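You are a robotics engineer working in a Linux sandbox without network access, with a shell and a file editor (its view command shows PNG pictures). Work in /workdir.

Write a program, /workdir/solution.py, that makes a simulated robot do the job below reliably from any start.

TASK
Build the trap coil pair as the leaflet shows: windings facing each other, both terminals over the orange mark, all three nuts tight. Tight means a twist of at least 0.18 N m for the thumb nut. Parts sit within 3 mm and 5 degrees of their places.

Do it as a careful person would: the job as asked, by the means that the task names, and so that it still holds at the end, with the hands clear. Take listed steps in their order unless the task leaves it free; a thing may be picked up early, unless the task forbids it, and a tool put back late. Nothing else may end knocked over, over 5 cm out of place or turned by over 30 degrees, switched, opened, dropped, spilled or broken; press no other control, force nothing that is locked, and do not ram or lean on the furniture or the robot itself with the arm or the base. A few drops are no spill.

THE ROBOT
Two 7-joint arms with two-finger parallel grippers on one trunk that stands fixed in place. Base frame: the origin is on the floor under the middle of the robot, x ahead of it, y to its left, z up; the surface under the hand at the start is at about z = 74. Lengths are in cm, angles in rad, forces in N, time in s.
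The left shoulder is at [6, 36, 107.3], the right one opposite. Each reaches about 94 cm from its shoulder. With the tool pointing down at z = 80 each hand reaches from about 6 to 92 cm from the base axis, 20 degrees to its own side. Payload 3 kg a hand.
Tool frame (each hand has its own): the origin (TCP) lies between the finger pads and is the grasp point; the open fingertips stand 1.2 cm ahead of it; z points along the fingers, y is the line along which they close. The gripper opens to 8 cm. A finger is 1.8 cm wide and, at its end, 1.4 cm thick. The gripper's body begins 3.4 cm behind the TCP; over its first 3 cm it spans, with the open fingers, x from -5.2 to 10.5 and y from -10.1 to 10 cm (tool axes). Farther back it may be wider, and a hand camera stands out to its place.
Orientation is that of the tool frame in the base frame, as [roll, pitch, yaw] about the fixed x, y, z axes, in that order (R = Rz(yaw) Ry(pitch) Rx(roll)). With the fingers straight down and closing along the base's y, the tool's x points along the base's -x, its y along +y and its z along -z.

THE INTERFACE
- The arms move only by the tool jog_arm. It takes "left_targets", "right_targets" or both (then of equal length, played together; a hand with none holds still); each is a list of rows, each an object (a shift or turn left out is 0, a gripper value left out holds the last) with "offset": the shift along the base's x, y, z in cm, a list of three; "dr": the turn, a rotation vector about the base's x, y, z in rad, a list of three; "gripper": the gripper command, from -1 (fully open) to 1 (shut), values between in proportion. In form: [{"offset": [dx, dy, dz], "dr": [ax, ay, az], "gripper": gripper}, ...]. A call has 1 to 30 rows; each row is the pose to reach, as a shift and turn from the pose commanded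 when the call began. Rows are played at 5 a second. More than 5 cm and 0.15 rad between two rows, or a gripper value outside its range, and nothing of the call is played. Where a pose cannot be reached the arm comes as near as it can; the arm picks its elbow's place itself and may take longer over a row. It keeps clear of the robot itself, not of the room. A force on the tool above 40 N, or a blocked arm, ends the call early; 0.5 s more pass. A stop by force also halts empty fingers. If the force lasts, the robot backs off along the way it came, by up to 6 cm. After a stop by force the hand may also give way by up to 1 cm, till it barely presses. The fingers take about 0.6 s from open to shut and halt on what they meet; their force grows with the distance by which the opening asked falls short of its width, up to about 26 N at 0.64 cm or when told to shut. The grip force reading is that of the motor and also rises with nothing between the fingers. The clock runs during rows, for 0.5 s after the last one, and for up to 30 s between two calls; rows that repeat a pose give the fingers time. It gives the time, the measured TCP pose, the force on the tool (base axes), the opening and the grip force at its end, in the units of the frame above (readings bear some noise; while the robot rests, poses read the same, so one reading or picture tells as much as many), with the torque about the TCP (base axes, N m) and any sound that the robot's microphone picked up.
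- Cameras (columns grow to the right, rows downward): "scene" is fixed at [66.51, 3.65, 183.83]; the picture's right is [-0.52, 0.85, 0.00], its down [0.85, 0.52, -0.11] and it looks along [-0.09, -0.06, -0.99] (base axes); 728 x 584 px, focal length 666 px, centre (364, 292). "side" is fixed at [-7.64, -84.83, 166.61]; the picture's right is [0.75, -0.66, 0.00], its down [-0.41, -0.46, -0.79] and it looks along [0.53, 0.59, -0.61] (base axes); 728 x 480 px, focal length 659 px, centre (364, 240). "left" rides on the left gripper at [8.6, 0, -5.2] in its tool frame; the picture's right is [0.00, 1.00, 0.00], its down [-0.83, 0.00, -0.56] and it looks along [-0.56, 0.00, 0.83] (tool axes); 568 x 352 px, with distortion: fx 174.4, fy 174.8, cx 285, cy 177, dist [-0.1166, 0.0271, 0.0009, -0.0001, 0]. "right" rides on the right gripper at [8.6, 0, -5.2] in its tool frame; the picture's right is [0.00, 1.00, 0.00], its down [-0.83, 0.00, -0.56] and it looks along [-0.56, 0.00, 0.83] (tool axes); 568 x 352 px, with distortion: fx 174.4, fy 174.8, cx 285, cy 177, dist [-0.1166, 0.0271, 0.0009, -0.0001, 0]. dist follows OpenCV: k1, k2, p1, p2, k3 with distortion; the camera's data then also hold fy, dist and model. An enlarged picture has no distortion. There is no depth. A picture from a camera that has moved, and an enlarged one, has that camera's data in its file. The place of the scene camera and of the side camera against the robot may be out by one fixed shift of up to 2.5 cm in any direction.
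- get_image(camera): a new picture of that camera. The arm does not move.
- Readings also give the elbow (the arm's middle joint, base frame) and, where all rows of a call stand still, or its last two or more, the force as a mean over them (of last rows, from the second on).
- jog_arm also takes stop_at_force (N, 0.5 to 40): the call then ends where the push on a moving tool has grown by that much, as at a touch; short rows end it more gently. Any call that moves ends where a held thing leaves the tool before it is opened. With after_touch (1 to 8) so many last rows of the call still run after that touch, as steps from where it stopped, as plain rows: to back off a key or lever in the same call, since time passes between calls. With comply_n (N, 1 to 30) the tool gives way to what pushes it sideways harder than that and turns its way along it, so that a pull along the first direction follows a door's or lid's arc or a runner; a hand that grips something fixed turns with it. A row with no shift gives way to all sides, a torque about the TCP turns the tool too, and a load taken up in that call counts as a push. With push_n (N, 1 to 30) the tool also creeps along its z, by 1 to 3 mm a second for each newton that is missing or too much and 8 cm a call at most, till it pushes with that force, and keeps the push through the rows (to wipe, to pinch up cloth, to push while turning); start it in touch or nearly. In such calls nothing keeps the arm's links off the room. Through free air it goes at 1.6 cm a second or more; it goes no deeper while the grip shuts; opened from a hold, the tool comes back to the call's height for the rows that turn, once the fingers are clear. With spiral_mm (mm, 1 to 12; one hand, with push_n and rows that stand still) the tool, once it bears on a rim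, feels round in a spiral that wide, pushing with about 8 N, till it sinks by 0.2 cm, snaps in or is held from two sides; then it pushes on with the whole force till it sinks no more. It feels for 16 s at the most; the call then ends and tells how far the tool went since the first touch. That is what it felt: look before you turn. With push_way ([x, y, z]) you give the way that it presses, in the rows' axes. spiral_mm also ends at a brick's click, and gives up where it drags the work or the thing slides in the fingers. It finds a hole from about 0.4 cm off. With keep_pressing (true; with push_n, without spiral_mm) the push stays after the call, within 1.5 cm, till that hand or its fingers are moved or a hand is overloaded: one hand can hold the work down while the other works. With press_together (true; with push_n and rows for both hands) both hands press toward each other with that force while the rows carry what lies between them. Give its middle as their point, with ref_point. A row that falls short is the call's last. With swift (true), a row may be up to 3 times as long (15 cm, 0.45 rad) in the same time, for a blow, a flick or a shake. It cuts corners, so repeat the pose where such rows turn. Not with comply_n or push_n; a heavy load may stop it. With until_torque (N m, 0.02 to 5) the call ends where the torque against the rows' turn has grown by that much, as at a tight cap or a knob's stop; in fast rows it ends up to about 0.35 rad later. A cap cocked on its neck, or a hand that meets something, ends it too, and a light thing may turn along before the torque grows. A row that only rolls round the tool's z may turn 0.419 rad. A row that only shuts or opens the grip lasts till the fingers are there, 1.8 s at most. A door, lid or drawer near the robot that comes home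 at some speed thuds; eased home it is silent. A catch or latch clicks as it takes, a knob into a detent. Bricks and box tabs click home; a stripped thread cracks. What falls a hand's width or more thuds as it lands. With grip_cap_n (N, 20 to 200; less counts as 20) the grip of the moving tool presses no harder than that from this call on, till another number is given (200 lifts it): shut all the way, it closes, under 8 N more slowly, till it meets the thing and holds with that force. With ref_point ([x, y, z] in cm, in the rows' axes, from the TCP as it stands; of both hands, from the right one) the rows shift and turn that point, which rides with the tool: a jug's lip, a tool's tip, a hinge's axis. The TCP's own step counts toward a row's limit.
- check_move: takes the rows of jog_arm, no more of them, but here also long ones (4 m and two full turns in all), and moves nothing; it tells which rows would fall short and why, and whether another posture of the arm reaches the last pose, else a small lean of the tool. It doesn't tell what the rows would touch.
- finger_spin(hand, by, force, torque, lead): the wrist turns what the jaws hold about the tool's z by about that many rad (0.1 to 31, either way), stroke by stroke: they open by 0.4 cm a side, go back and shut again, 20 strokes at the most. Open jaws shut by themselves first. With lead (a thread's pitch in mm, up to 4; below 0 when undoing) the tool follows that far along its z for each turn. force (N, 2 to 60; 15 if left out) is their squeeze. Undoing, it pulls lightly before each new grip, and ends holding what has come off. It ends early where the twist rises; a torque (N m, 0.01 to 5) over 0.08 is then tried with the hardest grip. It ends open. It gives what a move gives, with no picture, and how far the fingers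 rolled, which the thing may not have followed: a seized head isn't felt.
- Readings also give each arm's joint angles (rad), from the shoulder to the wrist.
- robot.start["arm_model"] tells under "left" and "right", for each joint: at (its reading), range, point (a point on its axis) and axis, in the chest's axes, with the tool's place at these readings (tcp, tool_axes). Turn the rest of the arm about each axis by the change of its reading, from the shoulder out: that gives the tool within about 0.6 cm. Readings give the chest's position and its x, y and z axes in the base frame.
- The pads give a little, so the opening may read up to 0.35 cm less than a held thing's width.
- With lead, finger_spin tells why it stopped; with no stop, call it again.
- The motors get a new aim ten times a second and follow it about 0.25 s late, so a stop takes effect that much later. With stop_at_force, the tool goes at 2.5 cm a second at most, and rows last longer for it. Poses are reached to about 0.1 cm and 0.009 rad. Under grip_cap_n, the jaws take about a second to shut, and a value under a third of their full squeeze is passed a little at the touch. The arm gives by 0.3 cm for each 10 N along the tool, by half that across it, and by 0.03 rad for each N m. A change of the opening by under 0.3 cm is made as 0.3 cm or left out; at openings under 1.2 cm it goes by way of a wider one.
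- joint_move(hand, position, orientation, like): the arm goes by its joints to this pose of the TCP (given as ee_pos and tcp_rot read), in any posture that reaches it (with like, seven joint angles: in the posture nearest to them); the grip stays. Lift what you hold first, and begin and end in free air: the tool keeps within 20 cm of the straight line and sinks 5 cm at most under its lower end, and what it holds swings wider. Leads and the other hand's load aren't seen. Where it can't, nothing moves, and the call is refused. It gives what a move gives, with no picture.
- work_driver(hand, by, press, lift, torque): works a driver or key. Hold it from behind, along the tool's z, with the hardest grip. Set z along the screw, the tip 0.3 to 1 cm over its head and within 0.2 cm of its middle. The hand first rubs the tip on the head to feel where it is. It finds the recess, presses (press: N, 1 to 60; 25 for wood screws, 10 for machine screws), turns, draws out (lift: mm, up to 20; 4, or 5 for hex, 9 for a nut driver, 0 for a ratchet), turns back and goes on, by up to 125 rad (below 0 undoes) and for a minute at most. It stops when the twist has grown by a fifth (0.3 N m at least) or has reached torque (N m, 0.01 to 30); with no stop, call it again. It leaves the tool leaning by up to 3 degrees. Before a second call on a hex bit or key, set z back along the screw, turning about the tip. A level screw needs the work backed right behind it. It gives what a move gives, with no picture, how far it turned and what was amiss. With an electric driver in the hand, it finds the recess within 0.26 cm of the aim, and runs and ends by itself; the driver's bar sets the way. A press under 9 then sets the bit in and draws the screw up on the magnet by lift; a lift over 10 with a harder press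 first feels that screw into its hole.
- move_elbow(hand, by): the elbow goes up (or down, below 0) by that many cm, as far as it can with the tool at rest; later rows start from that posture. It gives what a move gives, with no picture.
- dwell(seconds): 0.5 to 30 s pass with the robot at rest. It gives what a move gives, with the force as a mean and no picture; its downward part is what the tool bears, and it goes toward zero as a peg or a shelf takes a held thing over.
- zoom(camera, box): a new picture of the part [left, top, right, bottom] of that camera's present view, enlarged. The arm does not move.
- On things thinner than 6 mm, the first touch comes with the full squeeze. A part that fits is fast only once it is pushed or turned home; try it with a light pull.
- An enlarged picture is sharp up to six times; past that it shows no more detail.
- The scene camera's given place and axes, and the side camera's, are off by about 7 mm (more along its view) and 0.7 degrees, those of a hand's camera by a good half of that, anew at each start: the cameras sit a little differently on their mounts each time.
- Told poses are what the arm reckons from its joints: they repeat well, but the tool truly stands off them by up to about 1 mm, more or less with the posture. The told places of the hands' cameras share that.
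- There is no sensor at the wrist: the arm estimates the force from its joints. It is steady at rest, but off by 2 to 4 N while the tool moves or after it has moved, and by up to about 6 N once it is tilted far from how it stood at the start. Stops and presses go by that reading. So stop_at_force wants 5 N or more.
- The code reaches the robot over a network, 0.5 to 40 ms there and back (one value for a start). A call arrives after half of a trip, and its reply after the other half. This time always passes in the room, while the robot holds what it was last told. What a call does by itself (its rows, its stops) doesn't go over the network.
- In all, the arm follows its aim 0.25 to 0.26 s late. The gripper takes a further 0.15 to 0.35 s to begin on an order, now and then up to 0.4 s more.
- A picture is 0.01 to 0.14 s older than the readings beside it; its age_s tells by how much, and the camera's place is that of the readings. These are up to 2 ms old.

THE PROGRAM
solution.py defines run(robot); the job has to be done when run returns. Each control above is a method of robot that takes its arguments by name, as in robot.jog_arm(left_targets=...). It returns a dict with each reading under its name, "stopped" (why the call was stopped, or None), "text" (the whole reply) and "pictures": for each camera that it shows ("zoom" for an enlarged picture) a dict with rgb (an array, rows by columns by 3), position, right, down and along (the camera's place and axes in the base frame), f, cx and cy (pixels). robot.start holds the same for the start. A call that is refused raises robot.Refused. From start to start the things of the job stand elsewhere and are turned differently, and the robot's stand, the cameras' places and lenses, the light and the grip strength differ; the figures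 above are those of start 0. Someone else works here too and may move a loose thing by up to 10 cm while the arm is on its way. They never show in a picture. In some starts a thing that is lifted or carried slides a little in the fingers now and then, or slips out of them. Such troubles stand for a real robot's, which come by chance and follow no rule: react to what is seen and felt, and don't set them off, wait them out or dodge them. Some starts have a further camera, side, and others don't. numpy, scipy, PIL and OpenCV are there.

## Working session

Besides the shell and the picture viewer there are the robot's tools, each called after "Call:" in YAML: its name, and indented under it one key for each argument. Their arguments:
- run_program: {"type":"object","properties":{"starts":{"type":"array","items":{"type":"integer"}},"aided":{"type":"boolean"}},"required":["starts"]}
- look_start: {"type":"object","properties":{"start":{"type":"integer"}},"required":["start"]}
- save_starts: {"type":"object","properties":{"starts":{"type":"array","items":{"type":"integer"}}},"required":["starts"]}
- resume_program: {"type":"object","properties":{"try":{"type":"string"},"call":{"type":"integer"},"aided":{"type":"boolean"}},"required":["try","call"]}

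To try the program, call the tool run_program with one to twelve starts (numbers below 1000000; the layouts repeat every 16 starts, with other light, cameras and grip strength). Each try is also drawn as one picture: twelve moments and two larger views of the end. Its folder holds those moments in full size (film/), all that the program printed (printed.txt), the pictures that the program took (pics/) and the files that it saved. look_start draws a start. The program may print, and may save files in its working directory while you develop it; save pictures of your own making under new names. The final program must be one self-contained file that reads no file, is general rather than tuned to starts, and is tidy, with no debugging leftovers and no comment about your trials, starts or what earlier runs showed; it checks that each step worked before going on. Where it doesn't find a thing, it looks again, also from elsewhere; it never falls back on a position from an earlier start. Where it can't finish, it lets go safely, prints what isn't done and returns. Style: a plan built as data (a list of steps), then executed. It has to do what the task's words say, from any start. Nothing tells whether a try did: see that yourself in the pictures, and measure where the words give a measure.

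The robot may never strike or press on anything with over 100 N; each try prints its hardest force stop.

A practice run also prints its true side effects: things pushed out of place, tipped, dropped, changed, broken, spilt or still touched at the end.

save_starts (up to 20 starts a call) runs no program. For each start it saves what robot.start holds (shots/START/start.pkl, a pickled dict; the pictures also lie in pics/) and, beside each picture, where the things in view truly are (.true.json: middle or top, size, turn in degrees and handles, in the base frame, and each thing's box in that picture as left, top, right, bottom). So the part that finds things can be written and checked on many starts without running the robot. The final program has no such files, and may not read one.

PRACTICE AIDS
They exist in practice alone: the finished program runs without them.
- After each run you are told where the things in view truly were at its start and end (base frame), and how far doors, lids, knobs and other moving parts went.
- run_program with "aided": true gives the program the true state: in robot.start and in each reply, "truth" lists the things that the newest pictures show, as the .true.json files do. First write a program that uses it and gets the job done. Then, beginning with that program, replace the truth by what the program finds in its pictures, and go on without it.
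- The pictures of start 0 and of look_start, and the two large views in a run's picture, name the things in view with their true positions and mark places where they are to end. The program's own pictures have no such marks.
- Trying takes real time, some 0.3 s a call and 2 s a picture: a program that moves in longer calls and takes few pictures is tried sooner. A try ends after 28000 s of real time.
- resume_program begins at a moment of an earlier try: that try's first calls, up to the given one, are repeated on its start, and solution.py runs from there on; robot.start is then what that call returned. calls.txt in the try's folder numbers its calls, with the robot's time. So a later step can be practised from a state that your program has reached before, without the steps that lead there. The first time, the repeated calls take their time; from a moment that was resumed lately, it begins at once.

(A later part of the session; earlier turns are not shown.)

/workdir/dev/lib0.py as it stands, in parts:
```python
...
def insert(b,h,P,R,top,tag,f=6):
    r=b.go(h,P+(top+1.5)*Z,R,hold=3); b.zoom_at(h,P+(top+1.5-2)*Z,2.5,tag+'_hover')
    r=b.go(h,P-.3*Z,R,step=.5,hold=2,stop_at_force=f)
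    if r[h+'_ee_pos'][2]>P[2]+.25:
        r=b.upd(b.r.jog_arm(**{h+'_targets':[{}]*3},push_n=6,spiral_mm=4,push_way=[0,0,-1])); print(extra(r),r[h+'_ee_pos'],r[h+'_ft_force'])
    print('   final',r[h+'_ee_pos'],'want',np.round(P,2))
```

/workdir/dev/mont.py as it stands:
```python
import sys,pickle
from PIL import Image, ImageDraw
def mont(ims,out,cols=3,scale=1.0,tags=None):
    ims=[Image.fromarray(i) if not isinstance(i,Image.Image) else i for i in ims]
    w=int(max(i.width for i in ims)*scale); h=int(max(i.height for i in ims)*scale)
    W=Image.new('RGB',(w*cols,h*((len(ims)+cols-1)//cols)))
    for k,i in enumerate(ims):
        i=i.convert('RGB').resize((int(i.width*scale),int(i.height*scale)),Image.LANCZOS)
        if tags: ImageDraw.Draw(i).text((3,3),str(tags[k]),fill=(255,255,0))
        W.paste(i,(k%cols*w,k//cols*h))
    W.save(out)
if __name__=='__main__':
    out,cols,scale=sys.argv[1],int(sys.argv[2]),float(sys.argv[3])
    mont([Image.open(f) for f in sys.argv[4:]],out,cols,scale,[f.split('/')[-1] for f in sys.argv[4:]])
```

```bash
cd /workdir && cat parts/20_vision.py && cat dev/dv.py dev/t4.py dev/lib0.py
```

```text
# ---------------------------------------------------------------- fitting shapes to pictures

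def chroma(rgb):
    """log(R/G), log(B/G) and log G."""
    light = np.log(cv2.GaussianBlur(rgb.astype(np.float32), (0, 0), 0.7) + 6)
    return np.dstack([light[..., 0] - light[..., 1], light[..., 2] - light[..., 1], light[..., 1]])


def mat_colour(rgb):
    """The chroma of the green bench mat, which serves as a camera's white balance."""
    values = chroma(rgb)[::2, ::2].reshape(-1, 3)
    values = values[(values[:, 0] < -0.04) & (values[:, 1] < -0.08) & (values[:, 2] > 3.6)]
    mat = np.median(values, 0)
    for _ in range(4):
        mat = np.median(values[np.hypot(*(values[:, :2] - mat[:2]).T) < 0.08], 0)
    return mat


def gradients(light):
    smooth = cv2.GaussianBlur(light, (0, 0), 0.7)
    return (cv2.Sobel(smooth, cv2.CV_32F, 1, 0, scale=0.125),
            cv2.Sobel(smooth, cv2.CV_32F, 0, 1, scale=0.125))


def sample(image, uv):
    uv = np.asarray(uv, np.float32)
    grid = uv if uv.ndim == 3 else uv[:, None]
    values = cv2.remap(image, grid[..., 0], grid[..., 1], cv2.INTER_LINEAR)
    return values if uv.ndim == 3 else values[:, 0]


Fit = namedtuple("Fit", "pose edges colour seen")
NO_FIT = Fit(None, 0.0, 0.0, 0)


def merit(fit):
    return fit.edges * (0.4 + 0.6 * fit.colour)


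class View:
    """One picture without distortion, with its camera's pose and what blocks its sight."""

    def __init__(self, picture, mount, mat, blockers=()):
        self.rgb, self.f, self.mat, self.blockers = picture["rgb"], picture["f"], mat, list(blockers)
        self.centre = np.array([picture["cx"], picture["cy"]]) - 0.5
        self.size = np.array(self.rgb.shape[1::-1])
        axes = np.column_stack([picture["right"], picture["down"], picture["along"]])
        self.told = pose(picture["position"], Rotation.from_matrix(axes).as_rotvec())
        self.camera = self.told @ mount
        self.light = np.log(self.rgb.astype(np.float32) + 25)
        self.gx, self.gy = gradients(self.light)
        self.noise = max(0.004, float(np.percentile(np.sqrt((self.gx ** 2 + self.gy ** 2).sum(2)), 35)))
        self.colours, self.way_maps = self.classify(), {}

    def classify(self):
        red, blue, bright = np.moveaxis(chroma(self.rgb) - self.mat - (0.21, 0.11, 0), 2, 0)
        hue, depth = np.degrees(np.arctan2(-blue, red)) % 360, np.hypot(red, blue)
        lilac = (hue > 235) & (depth < 0.4)
        masks = dict(red=(hue > 15) & (hue < 59) & (depth > 0.27),
                     brass=(hue > 58) & (hue < 92) & (depth > 0.38),
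                     lime=(hue > 105) & (hue < 145) & (depth > 0.33),
                     mat=(hue > 132) & (hue < 180) & (depth > 0.15) & (depth < 0.34),
                     pale=((depth < 0.15) | (hue < 100) & (depth < 0.25)) & (bright > -0.5),
                     glass=((depth < 0.17) | lilac) & (bright > -0.6),
                     dark=((depth < 0.2) | lilac) & (bright < -0.4))
        return {name: mask.astype(np.float32) for name, mask in masks.items()}

    @property
    def eye(self):
        return self.camera[:3, 3]

    def project(self, points):
        local = (points - self.eye) @ self.camera[:3, :3]
        return self.f * local[..., :2] / np.maximum(local[..., 2:], 1e-3) + self.centre

    def pixels_per_cm(self, point):
        return self.f / max(1.0, (point - self.eye) @ self.camera[:3, 2])

    def shows(self, points, others=()):
        """Which points lie in the picture, hidden neither by the hand nor by `others`."""
        uv = self.project(points)
        seen = ((uv > 3) & (uv < self.size - 4)).all(1)
        for shape, T in self.blockers + list(others):
            back = inv(T)
            seen[seen] = ~shape.hides(apply(back, points[seen]), apply(back, self.eye), 0.06)
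        return seen

    def contour(self, shape, T, others, spacing):
        """Visible edge points and tangents in the shape's frame, about `spacing` pixels apart."""
        points, ways = shape.contour(apply(inv(T), self.eye))
        cells = np.column_stack([self.project(apply(T, points)) // spacing, points // 0.45])
        keep = np.unique(cells, axis=0, return_index=True)[1]
        keep = keep[self.shows(apply(T, points[keep]), others)]
        return points[keep], ways[keep]

    def normals(self, points, ways):
        along = unit(self.project(points + 0.01 * ways) - self.project(points))
        return along[..., ::-1] * (1, -1)

    def way_map(self, level):
        """Direction of the edges (as a doubled angle) in the picture shrunk by 1.3 ** level."""
        if level not in self.way_maps:
            size = tuple(np.round(self.size / 1.3 ** level).astype(int).tolist())
            gx, gy = gradients(cv2.resize(self.light, size, interpolation=cv2.INTER_AREA))
            xx, yy, xy = (gx * gx).sum(2), (gy * gy).sum(2), (gx * gy).sum(2)
            weight = xx + yy + max(0.025, 2 * self.noise / 1.3 ** level) ** 2
            self.way_maps[level] = np.dstack([(xx - yy) / weight, 2 * xy / weight]), size / self.size
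        return self.way_maps[level]

    def edge_offsets(self, points, ways, reach):
        """For each edge point: its normal, the pixels along that to the picture's edge, and a weight."""
        normal = self.normals(points, ways)
        steps = np.arange(-np.ceil(2 * reach) - 1, np.ceil(2 * reach) + 2) / 2
        uv = self.project(points)[:, None] + normal[:, None] * steps[:, None]
        gx, gy = sample(self.gx, uv), sample(self.gy, uv)
        nx, ny = normal[:, 0, None, None], normal[:, 1, None, None]
        across = np.linalg.norm(gx * nx + gy * ny, axis=2)
        along = np.linalg.norm(gy * nx - gx * ny, axis=2)
        left, mid, right = across[:, :-2], across[:, 1:-1], across[:, 2:]
        peak = (mid >= left) & (mid > right) & (mid > 2.2 * self.noise) & (along[:, 1:-1] < 0.6 * mid)
        strength = peak * mid / (mid + 0.04)
        best = np.arange(len(mid)), (strength * np.exp(-(steps[1:-1] / reach) ** 2)).argmax(1)
        bend = np.minimum(left[best] - 2 * mid[best] + right[best], -1e-6)
        offset = steps[1:-1][best[1]] + np.clip(0.25 * (left[best] - right[best]) / bend, -0.3, 0.3)
        return normal, offset, strength[best]

    def slopes(self, points, normal, frame):
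        """Pixels that edge points move along their normals per small shift and turn in `frame`."""
        local = (points - self.eye) @ self.camera[:3, :3]
        depth = local[:, 2:]
        pull = np.hstack([normal, -(normal * local[:, :2]).sum(1, keepdims=True) / depth])
        pull = self.f / depth * pull @ self.camera[:3, :3].T
        return np.hstack([pull @ frame[:3, :3], np.cross(points - frame[:3, 3], pull) @ frame[:3, :3]])

    def judge(self, shape, T, others=()):
        """The share of a shape's edges and colours that the picture bears out at this pose."""
        points, ways = self.contour(shape, T, others, 4)
        if len(points) < 12:
            return NO_FIT
        slack = max(1.0, 0.04 * self.pixels_per_cm(apply(T, shape.middle)))
        _, offset, strength = self.edge_offsets(apply(T, points), ways @ T[:3, :3].T, slack + 0.5)
        shares = []
        for colour, skin in shape.skin(apply(inv(T), self.eye)).items():
            skin = apply(T, skin)
            skin = skin[self.shows(skin, others)]
            if len(skin) > 3:
                shares.append(sample(self.colours[colour], self.project(skin)).mean())
        return Fit(T, float(np.mean((strength > 0) & (np.abs(offset) < slack))),
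                   float(np.mean(shares)) if shares else 0.0, len(points))

    def search(self, shape, T, frame, span, others, count):
        """The best poses on a grid within +-span (x, y, z, roll, pitch, yaw in `frame`), and its step."""
        middle = apply(T, shape.middle)
        lever = shape.radius * 0.8 + np.linalg.norm(middle - frame[:3, 3])
        extent = span * np.repeat([1, lever], 3)
        step = max(0.08, 1.2 / self.pixels_per_cm(middle))
        while np.prod(2 * np.round(extent / step) + 1) > 12000:
            step *= 1.1
        way_map, scale = self.way_map(
            max(0, round(np.log(step * self.pixels_per_cm(middle) / 1.2) / np.log(1.3))))
        points, ways = self.contour(shape, T, others, 3 / scale[0])
        if len(points) < 12:
            return [], step
        thin = slice(None, None, len(points) // 200 + 1)
        local = inv(frame) @ T
        points, ways = apply(local, points[thin]), ways[thin] @ local[:3, :3].T
        axes = [np.linspace(-s, s, 2 * round(e / step) + 1) * (round(e / step) > 0)
                for s, e in zip(span, extent)]
        shifts, turns = (np.array(list(itertools.product(*half))) for half in (axes[:3], axes[3:]))
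        scores = []
        for R in frame[:3, :3] @ Rotation.from_rotvec(turns).as_matrix():
            turned = points @ R.T + frame[:3, 3]
            nx, ny = self.normals(turned, ways @ R.T).T
            uv = self.project(turned + (shifts @ frame[:3, :3].T)[:, None])
            found = sample(way_map, (uv + 0.5) * scale - 0.5)
            scores.append((found[..., 0] * (nx * nx - ny * ny) + found[..., 1] * 2 * nx * ny).mean(1))
        scores = np.concatenate(scores)
        moves = np.hstack([np.tile(shifts, (len(turns), 1)), np.repeat(turns, len(shifts), 0)])
        best, top = [], scores.max()
        while len(best) < count and scores.max() > 0.7 * top > 0:
            move = moves[scores.argmax()]
            best.append(frame @ pose(move[:3], move[3:]) @ local)
            scores[np.linalg.norm((moves - move) * np.repeat([1, lever], 3), axis=1) < 2.5 * step] = -1
        return best, step

    def refine(self, shape, T, frame, span, others, reach):
        """Slide and turn a shape, as far as `span` frees it, until its edges lie on the picture's."""
        free, total = span > 0, np.zeros(6)
        reach = max(2.0, reach * self.pixels_per_cm(apply(T, shape.middle)))
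        for k, reach in enumerate(np.geomspace(reach, max(1.5, reach / 3), 7)):
            if k % 4 == 0:
                points, ways = self.contour(shape, T, others, 4)
                if len(points) < 12:
                    break
            world = apply(T, points)
            normal, offset, strength = self.edge_offsets(world, ways @ T[:3, :3].T, reach)
            slopes, move = self.slopes(world, normal, frame)[:, free], np.zeros(6)
            stiffness = 4 / span[free] ** 2
            for _ in range(3):
                weight = strength / (1 + ((offset - slopes @ move[free]) / (0.35 * reach)) ** 2)
                move[free] = np.linalg.solve(slopes.T * weight @ slopes + np.diag(stiffness),
                                             slopes.T * weight @ offset - stiffness * total[free])
            total += move
            T = frame @ pose(move[:3], move[3:]) @ inv(frame) @ T
        return T

    def fit(self, shape, T, span, frame=None, others=(), count=3):
        """The best fit of a shape near T; `span` is about the shape's own place unless a frame is given."""
        frame = pose(apply(T, shape.middle)) if frame is None else frame
        span = np.array(span, float)
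        starts, step = self.search(shape, T, frame, span, others, count)
        fits = [self.judge(shape, self.refine(shape, S, frame, span, others, 1.3 * step), others)
                for S in starts]
        return max(fits, key=merit, default=NO_FIT)


def fit_mount(views, shape, T, mount, mount_spread, table_spread):
    """Adjust a camera's mount so that a shape lying on the bench fits all its views.

    Returns the mount and the shape's pose. `table_spread` is how far that may slide and turn.
    """
    stiffness, total = 1 / np.concatenate([mount_spread, table_spread]) ** 2, np.zeros(9)
    for reach in (4, 3, 2.5, 2, 1.5, 1.5):
        rows, offsets, strengths = [], [], []
        frame = pose(T[:3, 3])
        for view in views:
            view.camera = view.told @ mount
            points, ways = view.contour(shape, T, (), 4)
            world = apply(T, points)
            normal, offset, strength = view.edge_offsets(world, ways @ T[:3, :3].T, reach)
            rows.append(np.hstack([-view.slopes(world, normal, view.camera),
                                   view.slopes(world, normal, frame)[:, [0, 1, 5]]]))
            offsets.append(offset)
            strengths.append(strength)
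        slopes, offset, strength = np.vstack(rows), np.concatenate(offsets), np.concatenate(strengths)
        move = np.zeros(9)
        for _ in range(3):
            weight = 0.1 * strength / (1 + ((offset - slopes @ move) / (0.35 * reach)) ** 2)
            move = np.linalg.solve(slopes.T * weight @ slopes + np.diag(stiffness),
                                   slopes.T * weight @ offset - stiffness * total)
        total += move
        mount = mount @ pose(move[:3], move[3:6])
        T = frame @ pose((*move[6:8], 0), (0, 0, move[8])) @ inv(frame) @ T
    for view in views:
        view.camera = view.told @ mount
    return mount, T


import sys,glob,pickle,time,json,os; sys.path.insert(0,'/workdir/dev')
for _f in sorted(glob.glob('/workdir/parts/*.py')): exec(compile(open(_f).read(),_f,'exec'),globals())
from mont import mont
np.set_printoptions(precision=3,suppress=True,linewidth=200)
def overlay(view,items,others=(),mag=1,crop=None):
    im=cv2.resize(view.rgb,None,fx=mag,fy=mag,interpolation=cv2.INTER_CUBIC) if mag!=1 else view.rgb.copy()
    allp=[]
    for shape,T in items:
        if T is None: continue
        p,w=view.contour(shape,T,others,4)
        if not len(p): continue
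        W=apply(T,p); slack=max(1,.04*view.pixels_per_cm(apply(T,shape.middle)))
        n,o,s=view.edge_offsets(W,w@T[:3,:3].T,slack+.5); uv=view.project(W); allp.append(uv)
        for q,ok in zip((uv+.5)*mag-.5,(s>0)&(abs(o)<slack)):
            cv2.circle(im,tuple(np.round(q*16).astype(int).tolist()),12,(0,255,255) if ok else (255,0,0),-1,cv2.LINE_AA,4)
    if crop and allp:
        uv=np.vstack(allp)*mag; c=(uv.min(0)+uv.max(0))/2
        im=cv2.getRectSubPix(im,crop,tuple(c.tolist()))
    return im
def desc(T): return None if T is None else (T[:3,3].round(2).tolist(),Rotation.from_matrix(T[:3,:3]).as_euler('xyz',degrees=True).round(1).tolist())
def fdesc(f): return f'{desc(f.pose)} e{f.edges:.2f} c{f.colour:.2f} n{f.seen}'
exec(open('/workdir/dev/dv.py').read())
S3=pickle.load(open('runs/003_start0/shots.pkl','rb')); S5=pickle.load(open('runs/005_start0/shots.pkl','rb')); S6=pickle.load(open('runs/006_start0/shots.pkl','rb'))
st=pickle.load(open('shots/0/start.pkl','rb'))
MAT={h:mat_colour(st['pictures'][h]['rgb']) for h in('left','right')}
def tool(s):
    p,R=s['pose'][s['cam']]; T=np.eye(4); T[:3,:3]=R; T[:3,3]=p; return T
def mk(s,mount,op=8): return View(s['pic'],mount,MAT[s['cam']],[(Shape(fingers(op),PALM),tool(s))])
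def place(x,y,yaw,z=0): return pose((x,y,74+z),(0,0,yaw*DEG))
UPc=place(52.4,-22.1,85-180)@shift(0,-.5,1.8)@turn(y=np.pi); LOc=place(52.1,23.1,139)@shift(0,-.5); B=place(56.6,-2.9,-101)@shift(0,-.5)
M={}
for h,idx,T in(('right',(0,1,3,4),UPc),('left',(12,13,15,16),LOc)):
    V=[mk(S3[i],np.eye(4)) for i in idx]; ms=[]
    for v in V:
        t=time.time(); f=v.fit(COIL,T,(1,1,1,.03,.03,.05)); print(h,fdesc(f),round(time.time()-t,2))
        ms.append(inv(v.told)@T@inv(f.pose)@v.told)
    m=pose(np.mean([x[:3,3] for x in ms],0),np.mean([rotvec(x) for x in ms],0))
    m,T2=fit_mount(V,COIL,T,m,[.6]*3+[.008]*3,[1,1,.1]); print(m[:3,3],rotvec(m),desc(T2),desc(T),[round(v.judge(COIL,T2).edges,2) for v in V]); M[h]=m
    if h=='right': UPc=T2
    else: LOc=T2
if __name__=='__main__' and len(sys.argv)<2:
    ims=[]
    def show(s,shape,T,span,op=8,mag=1.4,**kw):
        v=mk(s,M[s['cam']],op); t=time.time(); f=v.fit(shape,T,span,**kw); print(s['tag'],fdesc(f),round(time.time()-t,2)); ims.append(overlay(v,[(shape,f.pose)],mag=mag,crop=(620,480)))
    P=(1,1,0,0,0,.1)
    show(S3[0],COIL,UPc,P,mag=2.4); show(S3[12],COIL,LOc,P,mag=3); show(S3[8],BASE,B,P,mag=2)
    show(S3[9],CELL,place(43.4,.1,53),P,mag=1.6); show(S3[10],NUT,place(65.1,-29.2,0),(1,1,0,0,0,0),mag=2.4); show(S6[6],SPACER,place(67.5,14.8,0,.8),(1,1,0,0,0,0),3,mag=2.6)
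    show(S6[1],CELL,place(43.4,.1,53),P,4,mag=2.3); show(S5[4],COIL,tool(S5[4])@inv(tool(S5[1]))@LOc,(.5,.1,.5,.03,.1,.03),2.53,frame=tool(S5[4]),mag=1.8)
    show(S6[21],NUT,tool(S6[21])@turn(x=np.pi)@shift(z=-1.5),(.5,.1,.5,0,.1,0),2.53,frame=tool(S6[21]),mag=2)
    mont(ims,'tmp/a.png',3)
import pickle, os, math, numpy as np, cv2
from scipy.spatial.transform import Rotation as Rot
R0=np.diag([-1.,1,-1])
def Rz(a): return Rot.from_rotvec([0,0,a]).as_matrix()
def Ry(a): return Rot.from_rotvec([0,a,0]).as_matrix()
def Rx(a): return Rot.from_rotvec([a,0,0]).as_matrix()
D=math.radians
class Bot:
    def __init__(s,robot):
        s.r=robot; s.last=robot.start; s.shots=[]; s.truth=robot.start.get('truth')
    def pose(s,h):
        return np.array(s.last[h+'_ee_pos']),Rot.from_euler('xyz',s.last[h+'_tcp_rot']).as_matrix()
    def upd(s,r):
        s.last={**s.last,**r}; return r
    def go(s,h,p,R=None,grip=None,step=4.,turn=.14,hold=0,**kw):
        p0,Ra=s.pose(h)
        if R is None: R=Ra
        d=np.array(p,float)-p0; w=Rot.from_matrix(R@Ra.T).as_rotvec()
        n=max(1,int(np.ceil(max(np.linalg.norm(d)/step,np.linalg.norm(w)/turn))))
        if n+hold>30:
            s.go(h,p0+d/2,Rot.from_rotvec(w/2).as_matrix()@Ra,grip,step,turn,**kw)
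            return s.go(h,p,R,grip,step,turn,hold,**kw)
        rows=[dict(offset=(d*min(k,n)/n).tolist(),dr=(w*min(k,n)/n).tolist()) for k in range(1,n+1+hold)]
        if grip is not None:
            for r in rows: r['gripper']=grip
        r=s.upd(s.r.jog_arm(**{h+'_targets':rows},**kw))
        p1,R1=s.pose(h)
        print('go',h,np.round(p,2),'err',np.round(p1-p,2),round(float(np.linalg.norm(Rot.from_matrix(R@R1.T).as_rotvec())),3),'F',r[h+'_ft_force'],'op',r[h+'_opening'],r['stopped'] or '',list(r.get('pictures',{})))
        return r
    def zoom(s,cam,box,tag=''):
        r=s.r.zoom(camera=cam,box=[float(b) for b in box]); p=r['pictures']['zoom']
        s.shots.append(dict(tag=tag,cam=cam,pic=p,pose={h:s.pose(h) for h in('left','right')},box=box,truth=r.get('truth')))
        return p
    def zoom_at(s,h,P,mag,tag=''):
        p,R=s.pose(h); c=p+R@[8.6,0,-5.2]
        A=np.array([[0,1,0],[-.827,0,-.562],[-.562,0,.827]])@R.T
        q=A@(np.array(P)-c); u=285+174.4*q[0]/q[2]; v=177+174.4*q[1]/q[2]
        w,hh=284/mag,176/mag
        u=np.clip(u,w,568-w); v=np.clip(v,hh,352-hh)
        return s.zoom(h,[u-w,v-hh,u+w,v+hh],tag)
    def save(s):
        pickle.dump(s.shots,open('shots.pkl','wb'))
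    def grip(s,h,width,n=1,**kw):
        g=float(np.clip(1-width/4,-1,1))
        r=s.upd(s.r.jog_arm(**{h+'_targets':[dict(gripper=g)]*n},**kw))
        print('grip',h,width,'->',r[h+'_opening'],r[h+'_grasp_force'],'F',r[h+'_ft_force'],'p',r[h+'_ee_pos'],r['stopped'] or '')
        return r
    def tr(s,name,near=None):
        L=[t for t in s.r.get_image(camera='side')['truth'] if t['name']==name]
        if near is not None: L.sort(key=lambda t:np.hypot(*(np.array(t['centre'][:2])-near[:2])))
        if L: print('  truth',{k:L[0].get(k) for k in('name','centre','yaw','tilt','foot_top_z')})
def extra(r):
    keys=('clock','left_','right_','chest')
    return ' | '.join(l for l in r['text'].split('\n') if not l.startswith(keys))
def rad(a): return np.array([np.cos(a),np.sin(a),0])
def toolR(xdir):  # tool straight down, camera toward angle xdir
    return Rz(xdir-np.pi)@R0
Z=np.array([0,0,1.])
def wrap(a,m=2*np.pi): return (a+m/2)%m-m/2
def insert(b,h,P,R,top,tag,f=6):
    r=b.go(h,P+(top+1.5)*Z,R,hold=3); b.zoom_at(h,P+(top+1.5-2)*Z,2.5,tag+'_hover')
    r=b.go(h,P-.3*Z,R,step=.5,hold=2,stop_at_force=f)
    if r[h+'_ee_pos'][2]>P[2]+.25:
        r=b.upd(b.r.jog_arm(**{h+'_targets':[{}]*3},push_n=6,spiral_mm=4,push_way=[0,0,-1])); print(extra(r),r[h+'_ee_pos'],r[h+'_ft_force'])
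    print('   final',r[h+'_ee_pos'],'want',np.round(P,2))
```

View /workdir/start0/pics/000_scene.png

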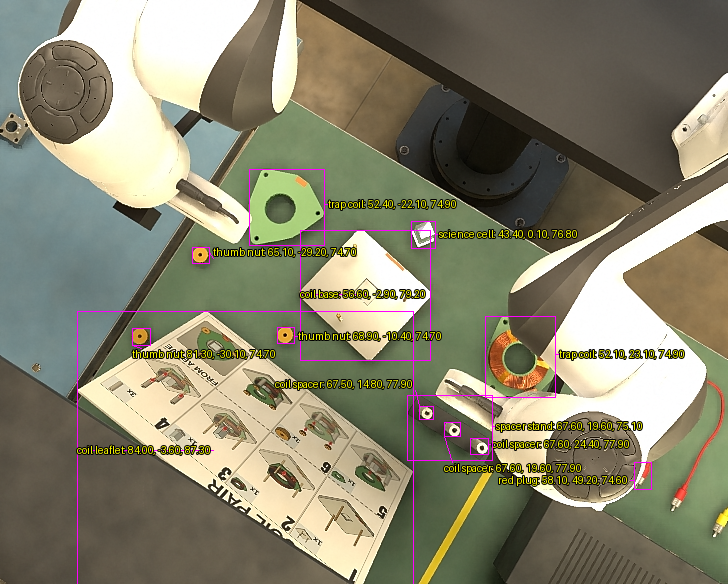

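View /workdir/start0/pics/000_side.png

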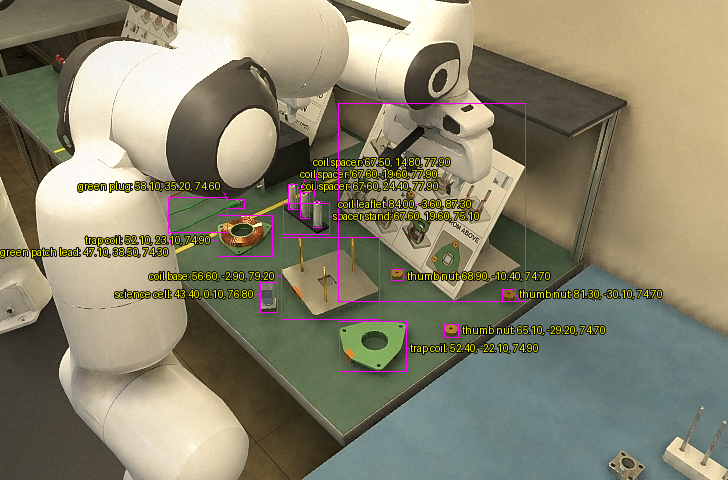

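```bash
cd /workdir && cat solution.py && ls runs/008_start1 runs/008_start1/pics && cat shots/0/pics/000_scene.true.json | head -c 3500; ls shots/0 shots/0/pics; cat dev/mont.py dev/last.py
```

```text
import pickle, os, math, numpy as np, cv2
from scipy.spatial.transform import Rotation as Rot
R0=np.diag([-1.,1,-1])
def Rz(a): return Rot.from_rotvec([0,0,a]).as_matrix()
def Ry(a): return Rot.from_rotvec([0,a,0]).as_matrix()
def Rx(a): return Rot.from_rotvec([a,0,0]).as_matrix()
D=math.radians
class Bot:
    def __init__(s,robot):
        s.r=robot; s.last=robot.start; s.shots=[]; s.truth=robot.start.get('truth')
    def pose(s,h):
        return np.array(s.last[h+'_ee_pos']),Rot.from_euler('xyz',s.last[h+'_tcp_rot']).as_matrix()
    def upd(s,r):
        s.last={**s.last,**r}; return r
    def go(s,h,p,R=None,grip=None,step=4.,turn=.14,hold=0,**kw):
        p0,Ra=s.pose(h)
        if R is None: R=Ra
        d=np.array(p,float)-p0; w=Rot.from_matrix(R@Ra.T).as_rotvec()
        n=max(1,int(np.ceil(max(np.linalg.norm(d)/step,np.linalg.norm(w)/turn))))
        if n+hold>30:
            s.go(h,p0+d/2,Rot.from_rotvec(w/2).as_matrix()@Ra,grip,step,turn,**kw)
            return s.go(h,p,R,grip,step,turn,hold,**kw)
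        rows=[dict(offset=(d*min(k,n)/n).tolist(),dr=(w*min(k,n)/n).tolist()) for k in range(1,n+1+hold)]
        if grip is not None:
            for r in rows: r['gripper']=grip
        r=s.upd(s.r.jog_arm(**{h+'_targets':rows},**kw))
        p1,R1=s.pose(h)
        print('go',h,np.round(p,2),'err',np.round(p1-p,2),round(float(np.linalg.norm(Rot.from_matrix(R@R1.T).as_rotvec())),3),'F',r[h+'_ft_force'],'op',r[h+'_opening'],r['stopped'] or '',list(r.get('pictures',{})))
        return r
    def zoom(s,cam,box,tag=''):
        r=s.r.zoom(camera=cam,box=[float(b) for b in box]); p=r['pictures']['zoom']
        s.shots.append(dict(tag=tag,cam=cam,pic=p,pose={h:s.pose(h) for h in('left','right')},box=box,truth=r.get('truth')))
        return p
    def zoom_at(s,h,P,mag,tag=''):
        p,R=s.pose(h); c=p+R@[8.6,0,-5.2]
        A=np.array([[0,1,0],[-.827,0,-.562],[-.562,0,.827]])@R.T
        q=A@(np.array(P)-c); u=285+174.4*q[0]/q[2]; v=177+174.4*q[1]/q[2]
        w,hh=284/mag,176/mag
        u=np.clip(u,w,568-w); v=np.clip(v,hh,352-hh)
        return s.zoom(h,[u-w,v-hh,u+w,v+hh],tag)
    def save(s):
        pickle.dump(s.shots,open('shots.pkl','wb'))
    def grip(s,h,width,n=1,**kw):
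        g=float(np.clip(1-width/4,-1,1))
        r=s.upd(s.r.jog_arm(**{h+'_targets':[dict(gripper=g)]*n},**kw))
        print('grip',h,width,'->',r[h+'_opening'],r[h+'_grasp_force'],'F',r[h+'_ft_force'],'p',r[h+'_ee_pos'],r['stopped'] or '')
        return r
    def tr(s,name,near=None):
        L=[t for t in s.r.get_image(camera='side')['truth'] if t['name']==name]
        if near is not None: L.sort(key=lambda t:np.hypot(*(np.array(t['centre'][:2])-near[:2])))
        if L: print('  truth',{k:L[0].get(k) for k in('name','centre','yaw','tilt','foot_top_z')})
def extra(r):
    keys=('clock','left_','right_','chest')
    return ' | '.join(l for l in r['text'].split('\n') if not l.startswith(keys))
def rad(a): return np.array([np.cos(a),np.sin(a),0])
def toolR(xdir):  # tool straight down, camera toward angle xdir
    return Rz(xdir-np.pi)@R0
Z=np.array([0,0,1.])
def wrap(a,m=2*np.pi): return (a+m/2)%m-m/2
def insert(b,h,P,R,top,tag,f=6):
    r=b.go(h,P+(top+1.5)*Z,R,hold=3); b.zoom_at(h,P+(top+1.5-2)*Z,2.5,tag+'_hover')
    r=b.go(h,P-.3*Z,R,step=.5,hold=2,stop_at_force=f)
    if r[h+'_ee_pos'][2]>P[2]+.25:
        r=b.upd(b.r.jog_arm(**{h+'_targets':[{}]*3},push_n=6,spiral_mm=4,push_way=[0,0,-1])); print(extra(r),r[h+'_ee_pos'],r[h+'_ft_force'])
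    print('   final',r[h+'_ee_pos'],'want',np.round(P,2))
def run(robot):
    import io,contextlib
    b=Bot(robot); out={}
    with contextlib.redirect_stdout(io.StringIO()):
        b.go('left',[40,52,104],R0,step=4.9); b.go('right',[40,-52,104],R0,step=4.9)
        r=robot.get_image(camera='scene'); out['scene']=r['pictures']['scene']; out['truth']=r['truth']+robot.start['truth']
        b.go('left',[48,14,104],R0,step=4.9,hold=2); out['left']=b.zoom('left',[0,0,568,352])
    pickle.dump(out,open('survey.pkl','wb'))
runs/008_start1:
calls.txt
film
film.png
pics
printed.txt
solution.py
survey.pkl

runs/008_start1/pics:
000_left.json
000_left.png
000_right.json
000_right.png
000_scene.json
000_scene.png
000_side.json
000_side.png
004_scene.json
004_scene.png
006_zoom.json
006_zoom.png
{"time_s": 0.0, "things": [{"name": "coil base", "centre": [56.6, -2.9, 79.2], "size": [16.0, 15.0, 10.3], "yaw": -101.0, "tilt": 0, "foot_top_z": [74.0, 84.3], "box": [300, 230, 430, 360]}, {"name": "trap coil", "centre": [52.1, 23.1, 74.9], "size": [12.7, 13.4, 1.8], "yaw": 139.0, "tilt": 0, "foot_top_z": [74.0, 75.8], "box": [485, 316, 555, 397]}, {"name": "science cell", "centre": [43.4, 0.1, 76.8], "size": [3.0, 3.0, 5.6], "yaw": 53.0, "tilt": 0, "foot_top_z": [74.0, 79.6], "box": [411, 221, 435, 248]}, {"name": "trap coil", "centre": [52.4, -22.1, 74.9], "size": [12.7, 13.4, 1.8], "yaw": 85.0, "tilt": 180, "foot_top_z": [74.0, 75.8], "box": [249, 169, 324, 245]}, {"name": "coil spacer", "centre": [67.6, 24.4, 77.9], "size": [1.6, 1.5, 6.2], "yaw": -90.0, "tilt": 0, "foot_top_z": [74.8, 81.0], "box": [470, 438, 488, 454]}, {"name": "coil spacer", "centre": [67.6, 19.6, 77.9], "size": [1.6, 1.5, 6.2], "yaw": -90.0, "tilt": 0, "foot_top_z": [74.8, 81.0], "box": [444, 422, 460, 436]}, {"name":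 "coil spacer", "centre": [67.5, 14.8, 77.9], "size": [1.6, 1.5, 6.2], "yaw": -90.0, "tilt": 0, "foot_top_z": [74.8, 81.0], "box": [419, 406, 433, 419]}, {"name": "thumb nut", "centre": [65.1, -29.2, 74.7], "size": [2.6, 2.6, 1.4], "yaw": 28.0, "tilt": 0, "foot_top_z": [74.0, 75.4], "box": [192, 247, 209, 263]}, {"name": "thumb nut", "centre": [81.3, -30.1, 74.7], "size": [2.6, 2.6, 1.4], "yaw": -62.0, "tilt": 0, "foot_top_z": [74.0, 75.4], "box": [132, 328, 150, 345]}, {"name": "thumb nut", "centre": [68.9, -10.4, 74.7], "size": [2.6, 2.6, 1.4], "yaw": 52.0, "tilt": 0, "foot_top_z": [74.0, 75.4], "box": [277, 327, 294, 343]}, {"name": "spacer stand", "centre": [67.6, 19.6, 75.1], "size": [13.6, 3.6, 2.2], "yaw": -90.0, "tilt": 0, "foot_top_z": [74.0, 76.2], "box": [407, 395, 492, 460]}, {"name": "green plug", "centre": [58.1, 35.2, 74.6], "size": [1.3, 1.3, 4.8], "yaw": -90.0, "tilt": 90, "foot_top_z": [74.0, 75.3]}, {"name": "green plug", "centre": [58.1, 41.8, 74.6], "size": [1.3, 1.3, 4.8], "yaw": -90.0, "tilt": 90, "foot_top_z": [74.0, 75.3]}, {"name": "green patch lead", "centre": [47.1, 38.5, 74.3], "corners": [[41.2, 41.1, 74.2], [40.6, 36.0, 74.2], [55.9, 35.2, 74.6], [55.9, 41.8, 74.6]], "top_z": 74.7}, {"name": "coil leaflet", "centre": [84.0, -3.6, 87.3], "size": [42.0, 19.3, 26.5], "yaw": -96.0, "tilt": 0, "foot_top_z": [74.0, 100.5], "box": [77, 311, 413, 584]}, {"name": "red plug", "centre": [58.1, 49.2, 74.6], "size": [1.3, 1.3, 4.8], "yaw": -90.0, "tilt": 90, "foot_top_z": [74.0, 75.3], "box": [634, 462, 651, 489]}]}shots/0:
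pics
start.pkl

shots/0/pics:
000_left.json
000_left.png
000_left.true.json
000_right.json
000_right.png
000_right.true.json
000_scene.json
000_scene.png
000_scene.true.json
000_side.json
000_side.png
000_side.true.json
import sys,pickle
from PIL import Image, ImageDraw
def mont(ims,out,cols=3,scale=1.0,tags=None):
    ims=[Image.fromarray(i) if not isinstance(i,Image.Image) else i for i in ims]
    w=int(max(i.width for i in ims)*scale); h=int(max(i.height for i in ims)*scale)
    W=Image.new('RGB',(w*cols,h*((len(ims)+cols-1)//cols)))
    for k,i in enumerate(ims):
        i=i.convert('RGB').resize((int(i.width*scale),int(i.height*scale)),Image.LANCZOS)
        if tags: ImageDraw.Draw(i).text((3,3),str(tags[k]),fill=(255,255,0))
        W.paste(i,(k%cols*w,k//cols*h))
    W.save(out)
if __name__=='__main__':
    out,cols,scale=sys.argv[1],int(sys.argv[2]),float(sys.argv[3])
    mont([Image.open(f) for f in sys.argv[4:]],out,cols,scale,[f.split('/')[-1] for f in sys.argv[4:]])
import sys,glob,os; sys.path.insert(0,'/workdir/dev')
from mont import mont
from PIL import Image
d=sorted(glob.glob('/workdir/runs/*'))[-1]
fs=[f for f in sorted(glob.glob(d+'/pics/*zoom.png'))]
if len(sys.argv)>1: fs=eval('fs['+sys.argv[1]+']')
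mont([Image.open(f).resize((568,int(568*Image.open(f).height/Image.open(f).width))) for f in fs],'/workdir/tmp/a.png',3,1,[os.path.basename(f) for f in fs])
```

```bash
cd /workdir && python dev/mont.py tmp/a.png 3 0.85 runs/008_start*/pics/004_scene.png && python - <<'E'
import json,glob,numpy as np
for s in range(16):
    T={}
    for f in glob.glob(f'shots/{s}/pics/*.true.json'):
        for t in json.load(open(f))['things']:
            if 'yaw' in t and 'plug' not in t['name']: T[(t['name'],tuple(t['centre']))]=t
    def g(n): return [ (round(t['centre'][0]),round(t['centre'][1]),int(t['yaw'])) if n not in('thumb nut','science cell') else (round(t['centre'][0]),round(t['centre'][1])) for (k,_),t in sorted(T.items()) if k==n]
    print(s,'B',g('coil base'),'C',g('trap coil'),'St',g('spacer stand'),'cell',g('science cell'),'N',g('thumb nut'),'L',g('coil leaflet'), set(k for k,_ in T)-{'coil base','trap coil','spacer stand','science cell','thumb nut','coil leaflet','coil spacer'})
E
```

```text
0 B [(57, -3, -101)] C [(52, 23, 139), (52, -22, 85)] St [(68, 20, -90)] cell [(43, 0)] N [(65, -29), (69, -10), (81, -30)] L [(84, -4, -96)] set()
1 B [(72, -8, -79)] C [(62, -29, 80), (65, 17, -102)] St [] cell [(80, -25)] N [(56, -10), (72, 6), (86, -10)] L [] set()
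2 B [(55, -5, -94)] C [(53, -27, 84), (54, 18, -45)] St [(73, 5, -90)] cell [(39, -9)] N [(66, 5), (67, -16), (69, -21)] L [(90, -13, -98)] set()
3 B [(54, -7, -7)] C [(54, -27, 84), (55, 14, -63)] St [(70, 11, -109)] cell [(66, -19)] N [(39, -27), (68, -24), (72, -5)] L [] set()
4 B [(53, -10, 4)] C [(51, -28, 99), (53, 14, -71)] St [(70, 6, -118)] cell [(71, -29)] N [(38, -3), (65, -16), (71, -9)] L [(90, -6, -86)] set()
5 B [(68, -8, 29)] C [(58, 18, -49), (65, -29, 76)] St [(79, 11, -96)] cell [(53, -33)] N [(77, -28), (77, -35), (80, -23)] L [] set()
6 B [(57, -9, -99)] C [(56, -28, 81), (57, 13, -4)] St [(70, 10, -114)] cell [(43, 0)] N [(40, -22), (45, -9), (70, -8)] L [] set()
7 B [(65, -4, -104)] C [(59, 18, 122), (62, -23, 82)] St [(76, 18, -71)] cell [(47, 3)] N [(46, -10), (74, -21), (79, -10)] L [] set()
8 B [(67, 1, -92)] C [(59, 24, -146), (70, -19, 76)] St [] cell [(55, 9)] N [(55, -15), (82, -9), (82, -20)] L [] set()
9 B [(60, 3, -66)] C [(50, 30, -97), (54, -17, 89)] St [(64, 22, -71)] cell [(45, 5)] N [(44, -24), (46, -7), (68, -16)] L [] set()
10 B [(57, -6, -96)] C [(55, 18, -17), (57, -25, 96)] St [(71, 15, -106)] cell [(70, -15)] N [(43, -8), (68, -25), (78, -31)] L [(88, 2, -93)] set()
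11 B [(53, 6, 5)] C [(61, 24, -170), (66, -21, 72)] St [] cell [(71, 3)] N [(54, -16), (66, -5), (80, -12)] L [] set()
12 B [(63, 7, -86)] C [(58, 25, 91), (59, -14, 88)] St [(68, 25, -91)] cell [(47, 7)] N [(41, -8), (44, 1), (79, -16)] L [(85, 13, -97)] set()
13 B [(59, -6, 88)] C [(65, -22, 85), (66, 22, -168)] St [] cell [(55, 9)] N [(71, -6), (77, -2), (79, -28)] L [] set()
14 B [(66, -11, 0)] C [(60, -28, 95), (62, 11, 18)] St [(76, 5, -104)] cell [(48, -16)] N [(48, -21), (76, -32), (79, -12)] L [] set()
15 B [(59, -8, -33)] C [(48, 17, 32), (53, -28, 99)] St [(65, 18, -89)] cell [(40, -4)] N [(64, 7), (67, -24), (74, -24)] L [] set()
```

View /workdir/tmp/a.png

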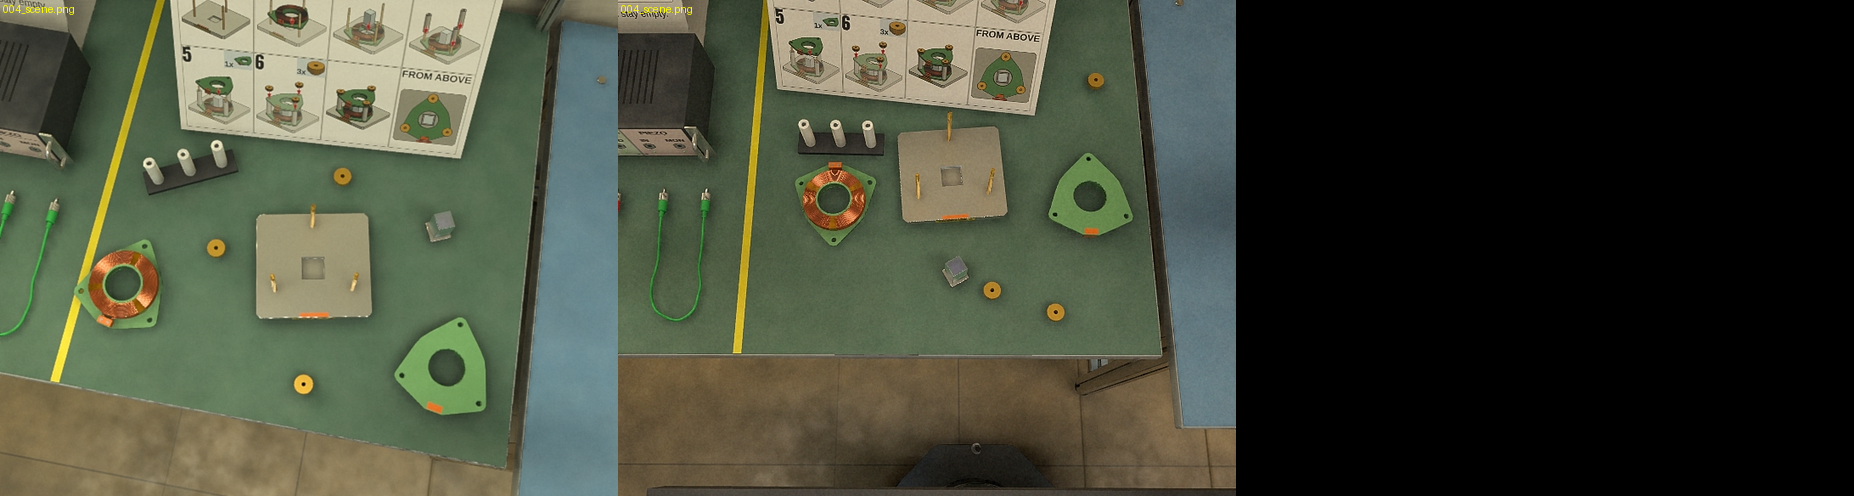

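```bash
cd /workdir && python - <<'E'
import pickle,glob,sys,numpy as np
sys.path.insert(0,'dev')
from mont import mont
ims=[];tags=[]
for f in sorted(glob.glob('runs/008*/survey.pkl')):
    d=pickle.load(open(f,'rb')); ims.append(d['scene']['rgb']); tags.append(f); p=d['scene']; print(f,np.round(p['position'],1),np.round(p['along'],2),p['f'],p['rgb'].shape)
mont(ims,'tmp/a.png',3,.85,tags)
for s in list(range(0,19))+list(range(20,28))+[29,30,31]:
    d=pickle.load(open(f'shots/{s}/start.pkl','rb')); p=d['pictures']['scene']; print(s,np.round(p['position']),np.round(p['along'],2),round(p['f']),p['rgb'].shape[:2],'side' in d['pictures'],np.round(d['left_ee_pos']),np.round(d['right_ee_pos']),d['pictures']['left']['rgb'].shape[:2],round(d['pictures']['left']['f']))
E
```

```text
runs/008_start1/survey.pkl [ 48.  -11.2 170.5] [ 0.27  0.05 -0.96] 802.3 (584, 728, 3)
runs/008_start10/survey.pkl [ 87.9   8.1 170.8] [-0.32 -0.18 -0.93] 685.0 (584, 728, 3)
runs/008_start19/survey.pkl [ 34.6   2.5 168.8] [ 0.25 -0.06 -0.97] 749.6 (584, 728, 3)
runs/008_start28/survey.pkl [ 22.   10.4 172.9] [ 0.3  -0.   -0.96] 783.4 (584, 728, 3)
runs/008_start5/survey.pkl [ 76.1 -25.4 174.1] [-0.07  0.18 -0.98] 741.7 (584, 728, 3)
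runs/008_start9/survey.pkl [ 39.    8.6 172.4] [ 0.15 -0.03 -0.99] 623.4 (584, 728, 3)
0 [ 67.   4. 184.] [-0.09 -0.06 -0.99] 666 (584, 728) True [ 63.  21. 103.] [ 61. -25. 109.] (352, 568) 174
1 [ 48. -11. 170.] [ 0.27  0.05 -0.96] 802 (584, 728) True [ 55.  16. 111.] [ 61. -30. 106.] (352, 568) 174
2 [ 21.  12. 172.] [ 0.33 -0.17 -0.93] 653 (584, 728) True [ 60.  29. 111.] [ 55. -20. 102.] (352, 568) 174
3 [ 12.   8. 198.] [ 0.38 -0.11 -0.92] 802 (584, 728) True [ 55.  25. 105.] [ 57. -27. 102.] (352, 568) 174
4 [ 38.  -4. 170.] [ 0.2  -0.02 -0.98] 671 (584, 728) True [ 67.  12. 110.] [ 56. -28. 106.] (352, 568) 174
5 [ 76. -25. 174.] [-0.07  0.18 -0.98] 742 (584, 728) True [ 60.  14. 105.] [ 51. -31. 108.] (352, 568) 174
6 [ 37.  -1. 177.] [ 0.13  0.02 -0.99] 578 (584, 728) True [ 52.  14. 105.] [ 54. -22. 108.] (352, 568) 174
7 [ 40.  -2. 176.] [ 0.14  0.02 -0.99] 635 (584, 728) True [ 63.  24. 110.] [ 62. -31. 106.] (352, 568) 174
8 [ 41.   0. 172.] [ 0.22  0.   -0.97] 650 (584, 728) True [ 53.  22. 111.] [ 59. -28. 111.] (352, 568) 174
9 [ 39.   9. 172.] [ 0.15 -0.03 -0.99] 623 (584, 728) True [ 54.  32. 110.] [ 52. -20. 108.] (352, 568) 174
10 [ 88.   8. 171.] [-0.32 -0.18 -0.93] 685 (584, 728) True [ 59.  16. 105.] [ 52. -21. 102.] (352, 568) 174
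11 [ 44.  -1. 174.] [ 0.15  0.01 -0.99] 615 (584, 728) True [ 49.  21. 111.] [ 62. -24. 109.] (352, 568) 174
12 [ 56.  16. 178.] [ 0.04 -0.08 -1.  ] 681 (584, 728) True [ 61.  29. 106.] [ 65. -13. 107.] (352, 568) 174
13 [ 37.  17. 172.] [ 0.28 -0.18 -0.94] 676 (584, 728) True [ 48.  25. 108.] [ 63. -28. 106.] (352, 568) 174
14 [ 33.  -2. 173.] [ 0.27 -0.06 -0.96] 643 (584, 728) True [ 64.  15. 112.] [ 55. -24. 112.] (352, 568) 174
15 [ 35.  -9. 177.] [ 0.15  0.05 -0.99] 613 (584, 728) True [ 52.  21. 109.] [ 58. -29. 111.] (352, 568) 174
16 [ 15.  11. 177.] [ 0.34 -0.07 -0.94] 797 (584, 728) True [ 59.  27. 112.] [ 53. -25. 104.] (352, 568) 174
17 [ 72.   8. 173.] [-0.02 -0.17 -0.99] 747 (584, 728) True [ 60.  31. 107.] [ 52. -19. 102.] (352, 568) 174
18 [ 32.  -8. 175.] [ 0.18  0.02 -0.98] 561 (584, 728) True [ 56.  26. 112.] [ 51. -27. 104.] (352, 568) 174
20 [ 38.  -3. 170.] [ 0.22 -0.02 -0.98] 631 (584, 728) True [ 53.  11. 109.] [ 48. -23. 104.] (352, 568) 174
21 [ 36.  -4. 176.] [ 0.26 -0.06 -0.96] 780 (584, 728) True [ 54.  16. 110.] [ 50. -29. 105.] (352, 568) 174
22 [ 34. -16. 176.] [ 0.22  0.2  -0.96] 744 (584, 728) True [ 60.  16. 111.] [ 55. -34. 107.] (352, 568) 174
23 [ 27.  12. 172.] [ 0.34 -0.08 -0.94] 622 (584, 728) True [ 56.  30. 112.] [ 55. -19. 108.] (352, 568) 174
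24 [ 42.  -1. 172.] [ 0.23  0.05 -0.97] 656 (584, 728) True [ 49.  25. 111.] [ 62. -29. 111.] (352, 568) 174
25 [ 25.   6. 169.] [ 0.29  0.   -0.96] 650 (584, 728) True [ 57.  28. 106.] [ 52. -11. 109.] (352, 568) 174
26 [ 89.  -3. 171.] [-0.41  0.   -0.91] 733 (584, 728) True [ 62.  22. 105.] [ 57. -25. 108.] (352, 568) 174
27 [ 27.  -6. 170.] [ 0.38  0.1  -0.92] 682 (584, 728) True [ 49.  24. 106.] [ 58. -22. 112.] (352, 568) 174
29 [ 48.  11. 175.] [ 0.16 -0.11 -0.98] 645 (584, 728) True [ 55.  21. 109.] [ 60. -18. 111.] (352, 568) 174
30 [ 15.  12. 204.] [ 0.37 -0.18 -0.91] 802 (584, 728) True [ 59.  25. 107.] [ 53. -33. 111.] (352, 568) 174
31 [ 23.  -0. 175.] [ 0.26 -0.01 -0.97] 615 (584, 728) True [ 60.  24. 112.] [ 58. -25. 107.] (352, 568) 174
```

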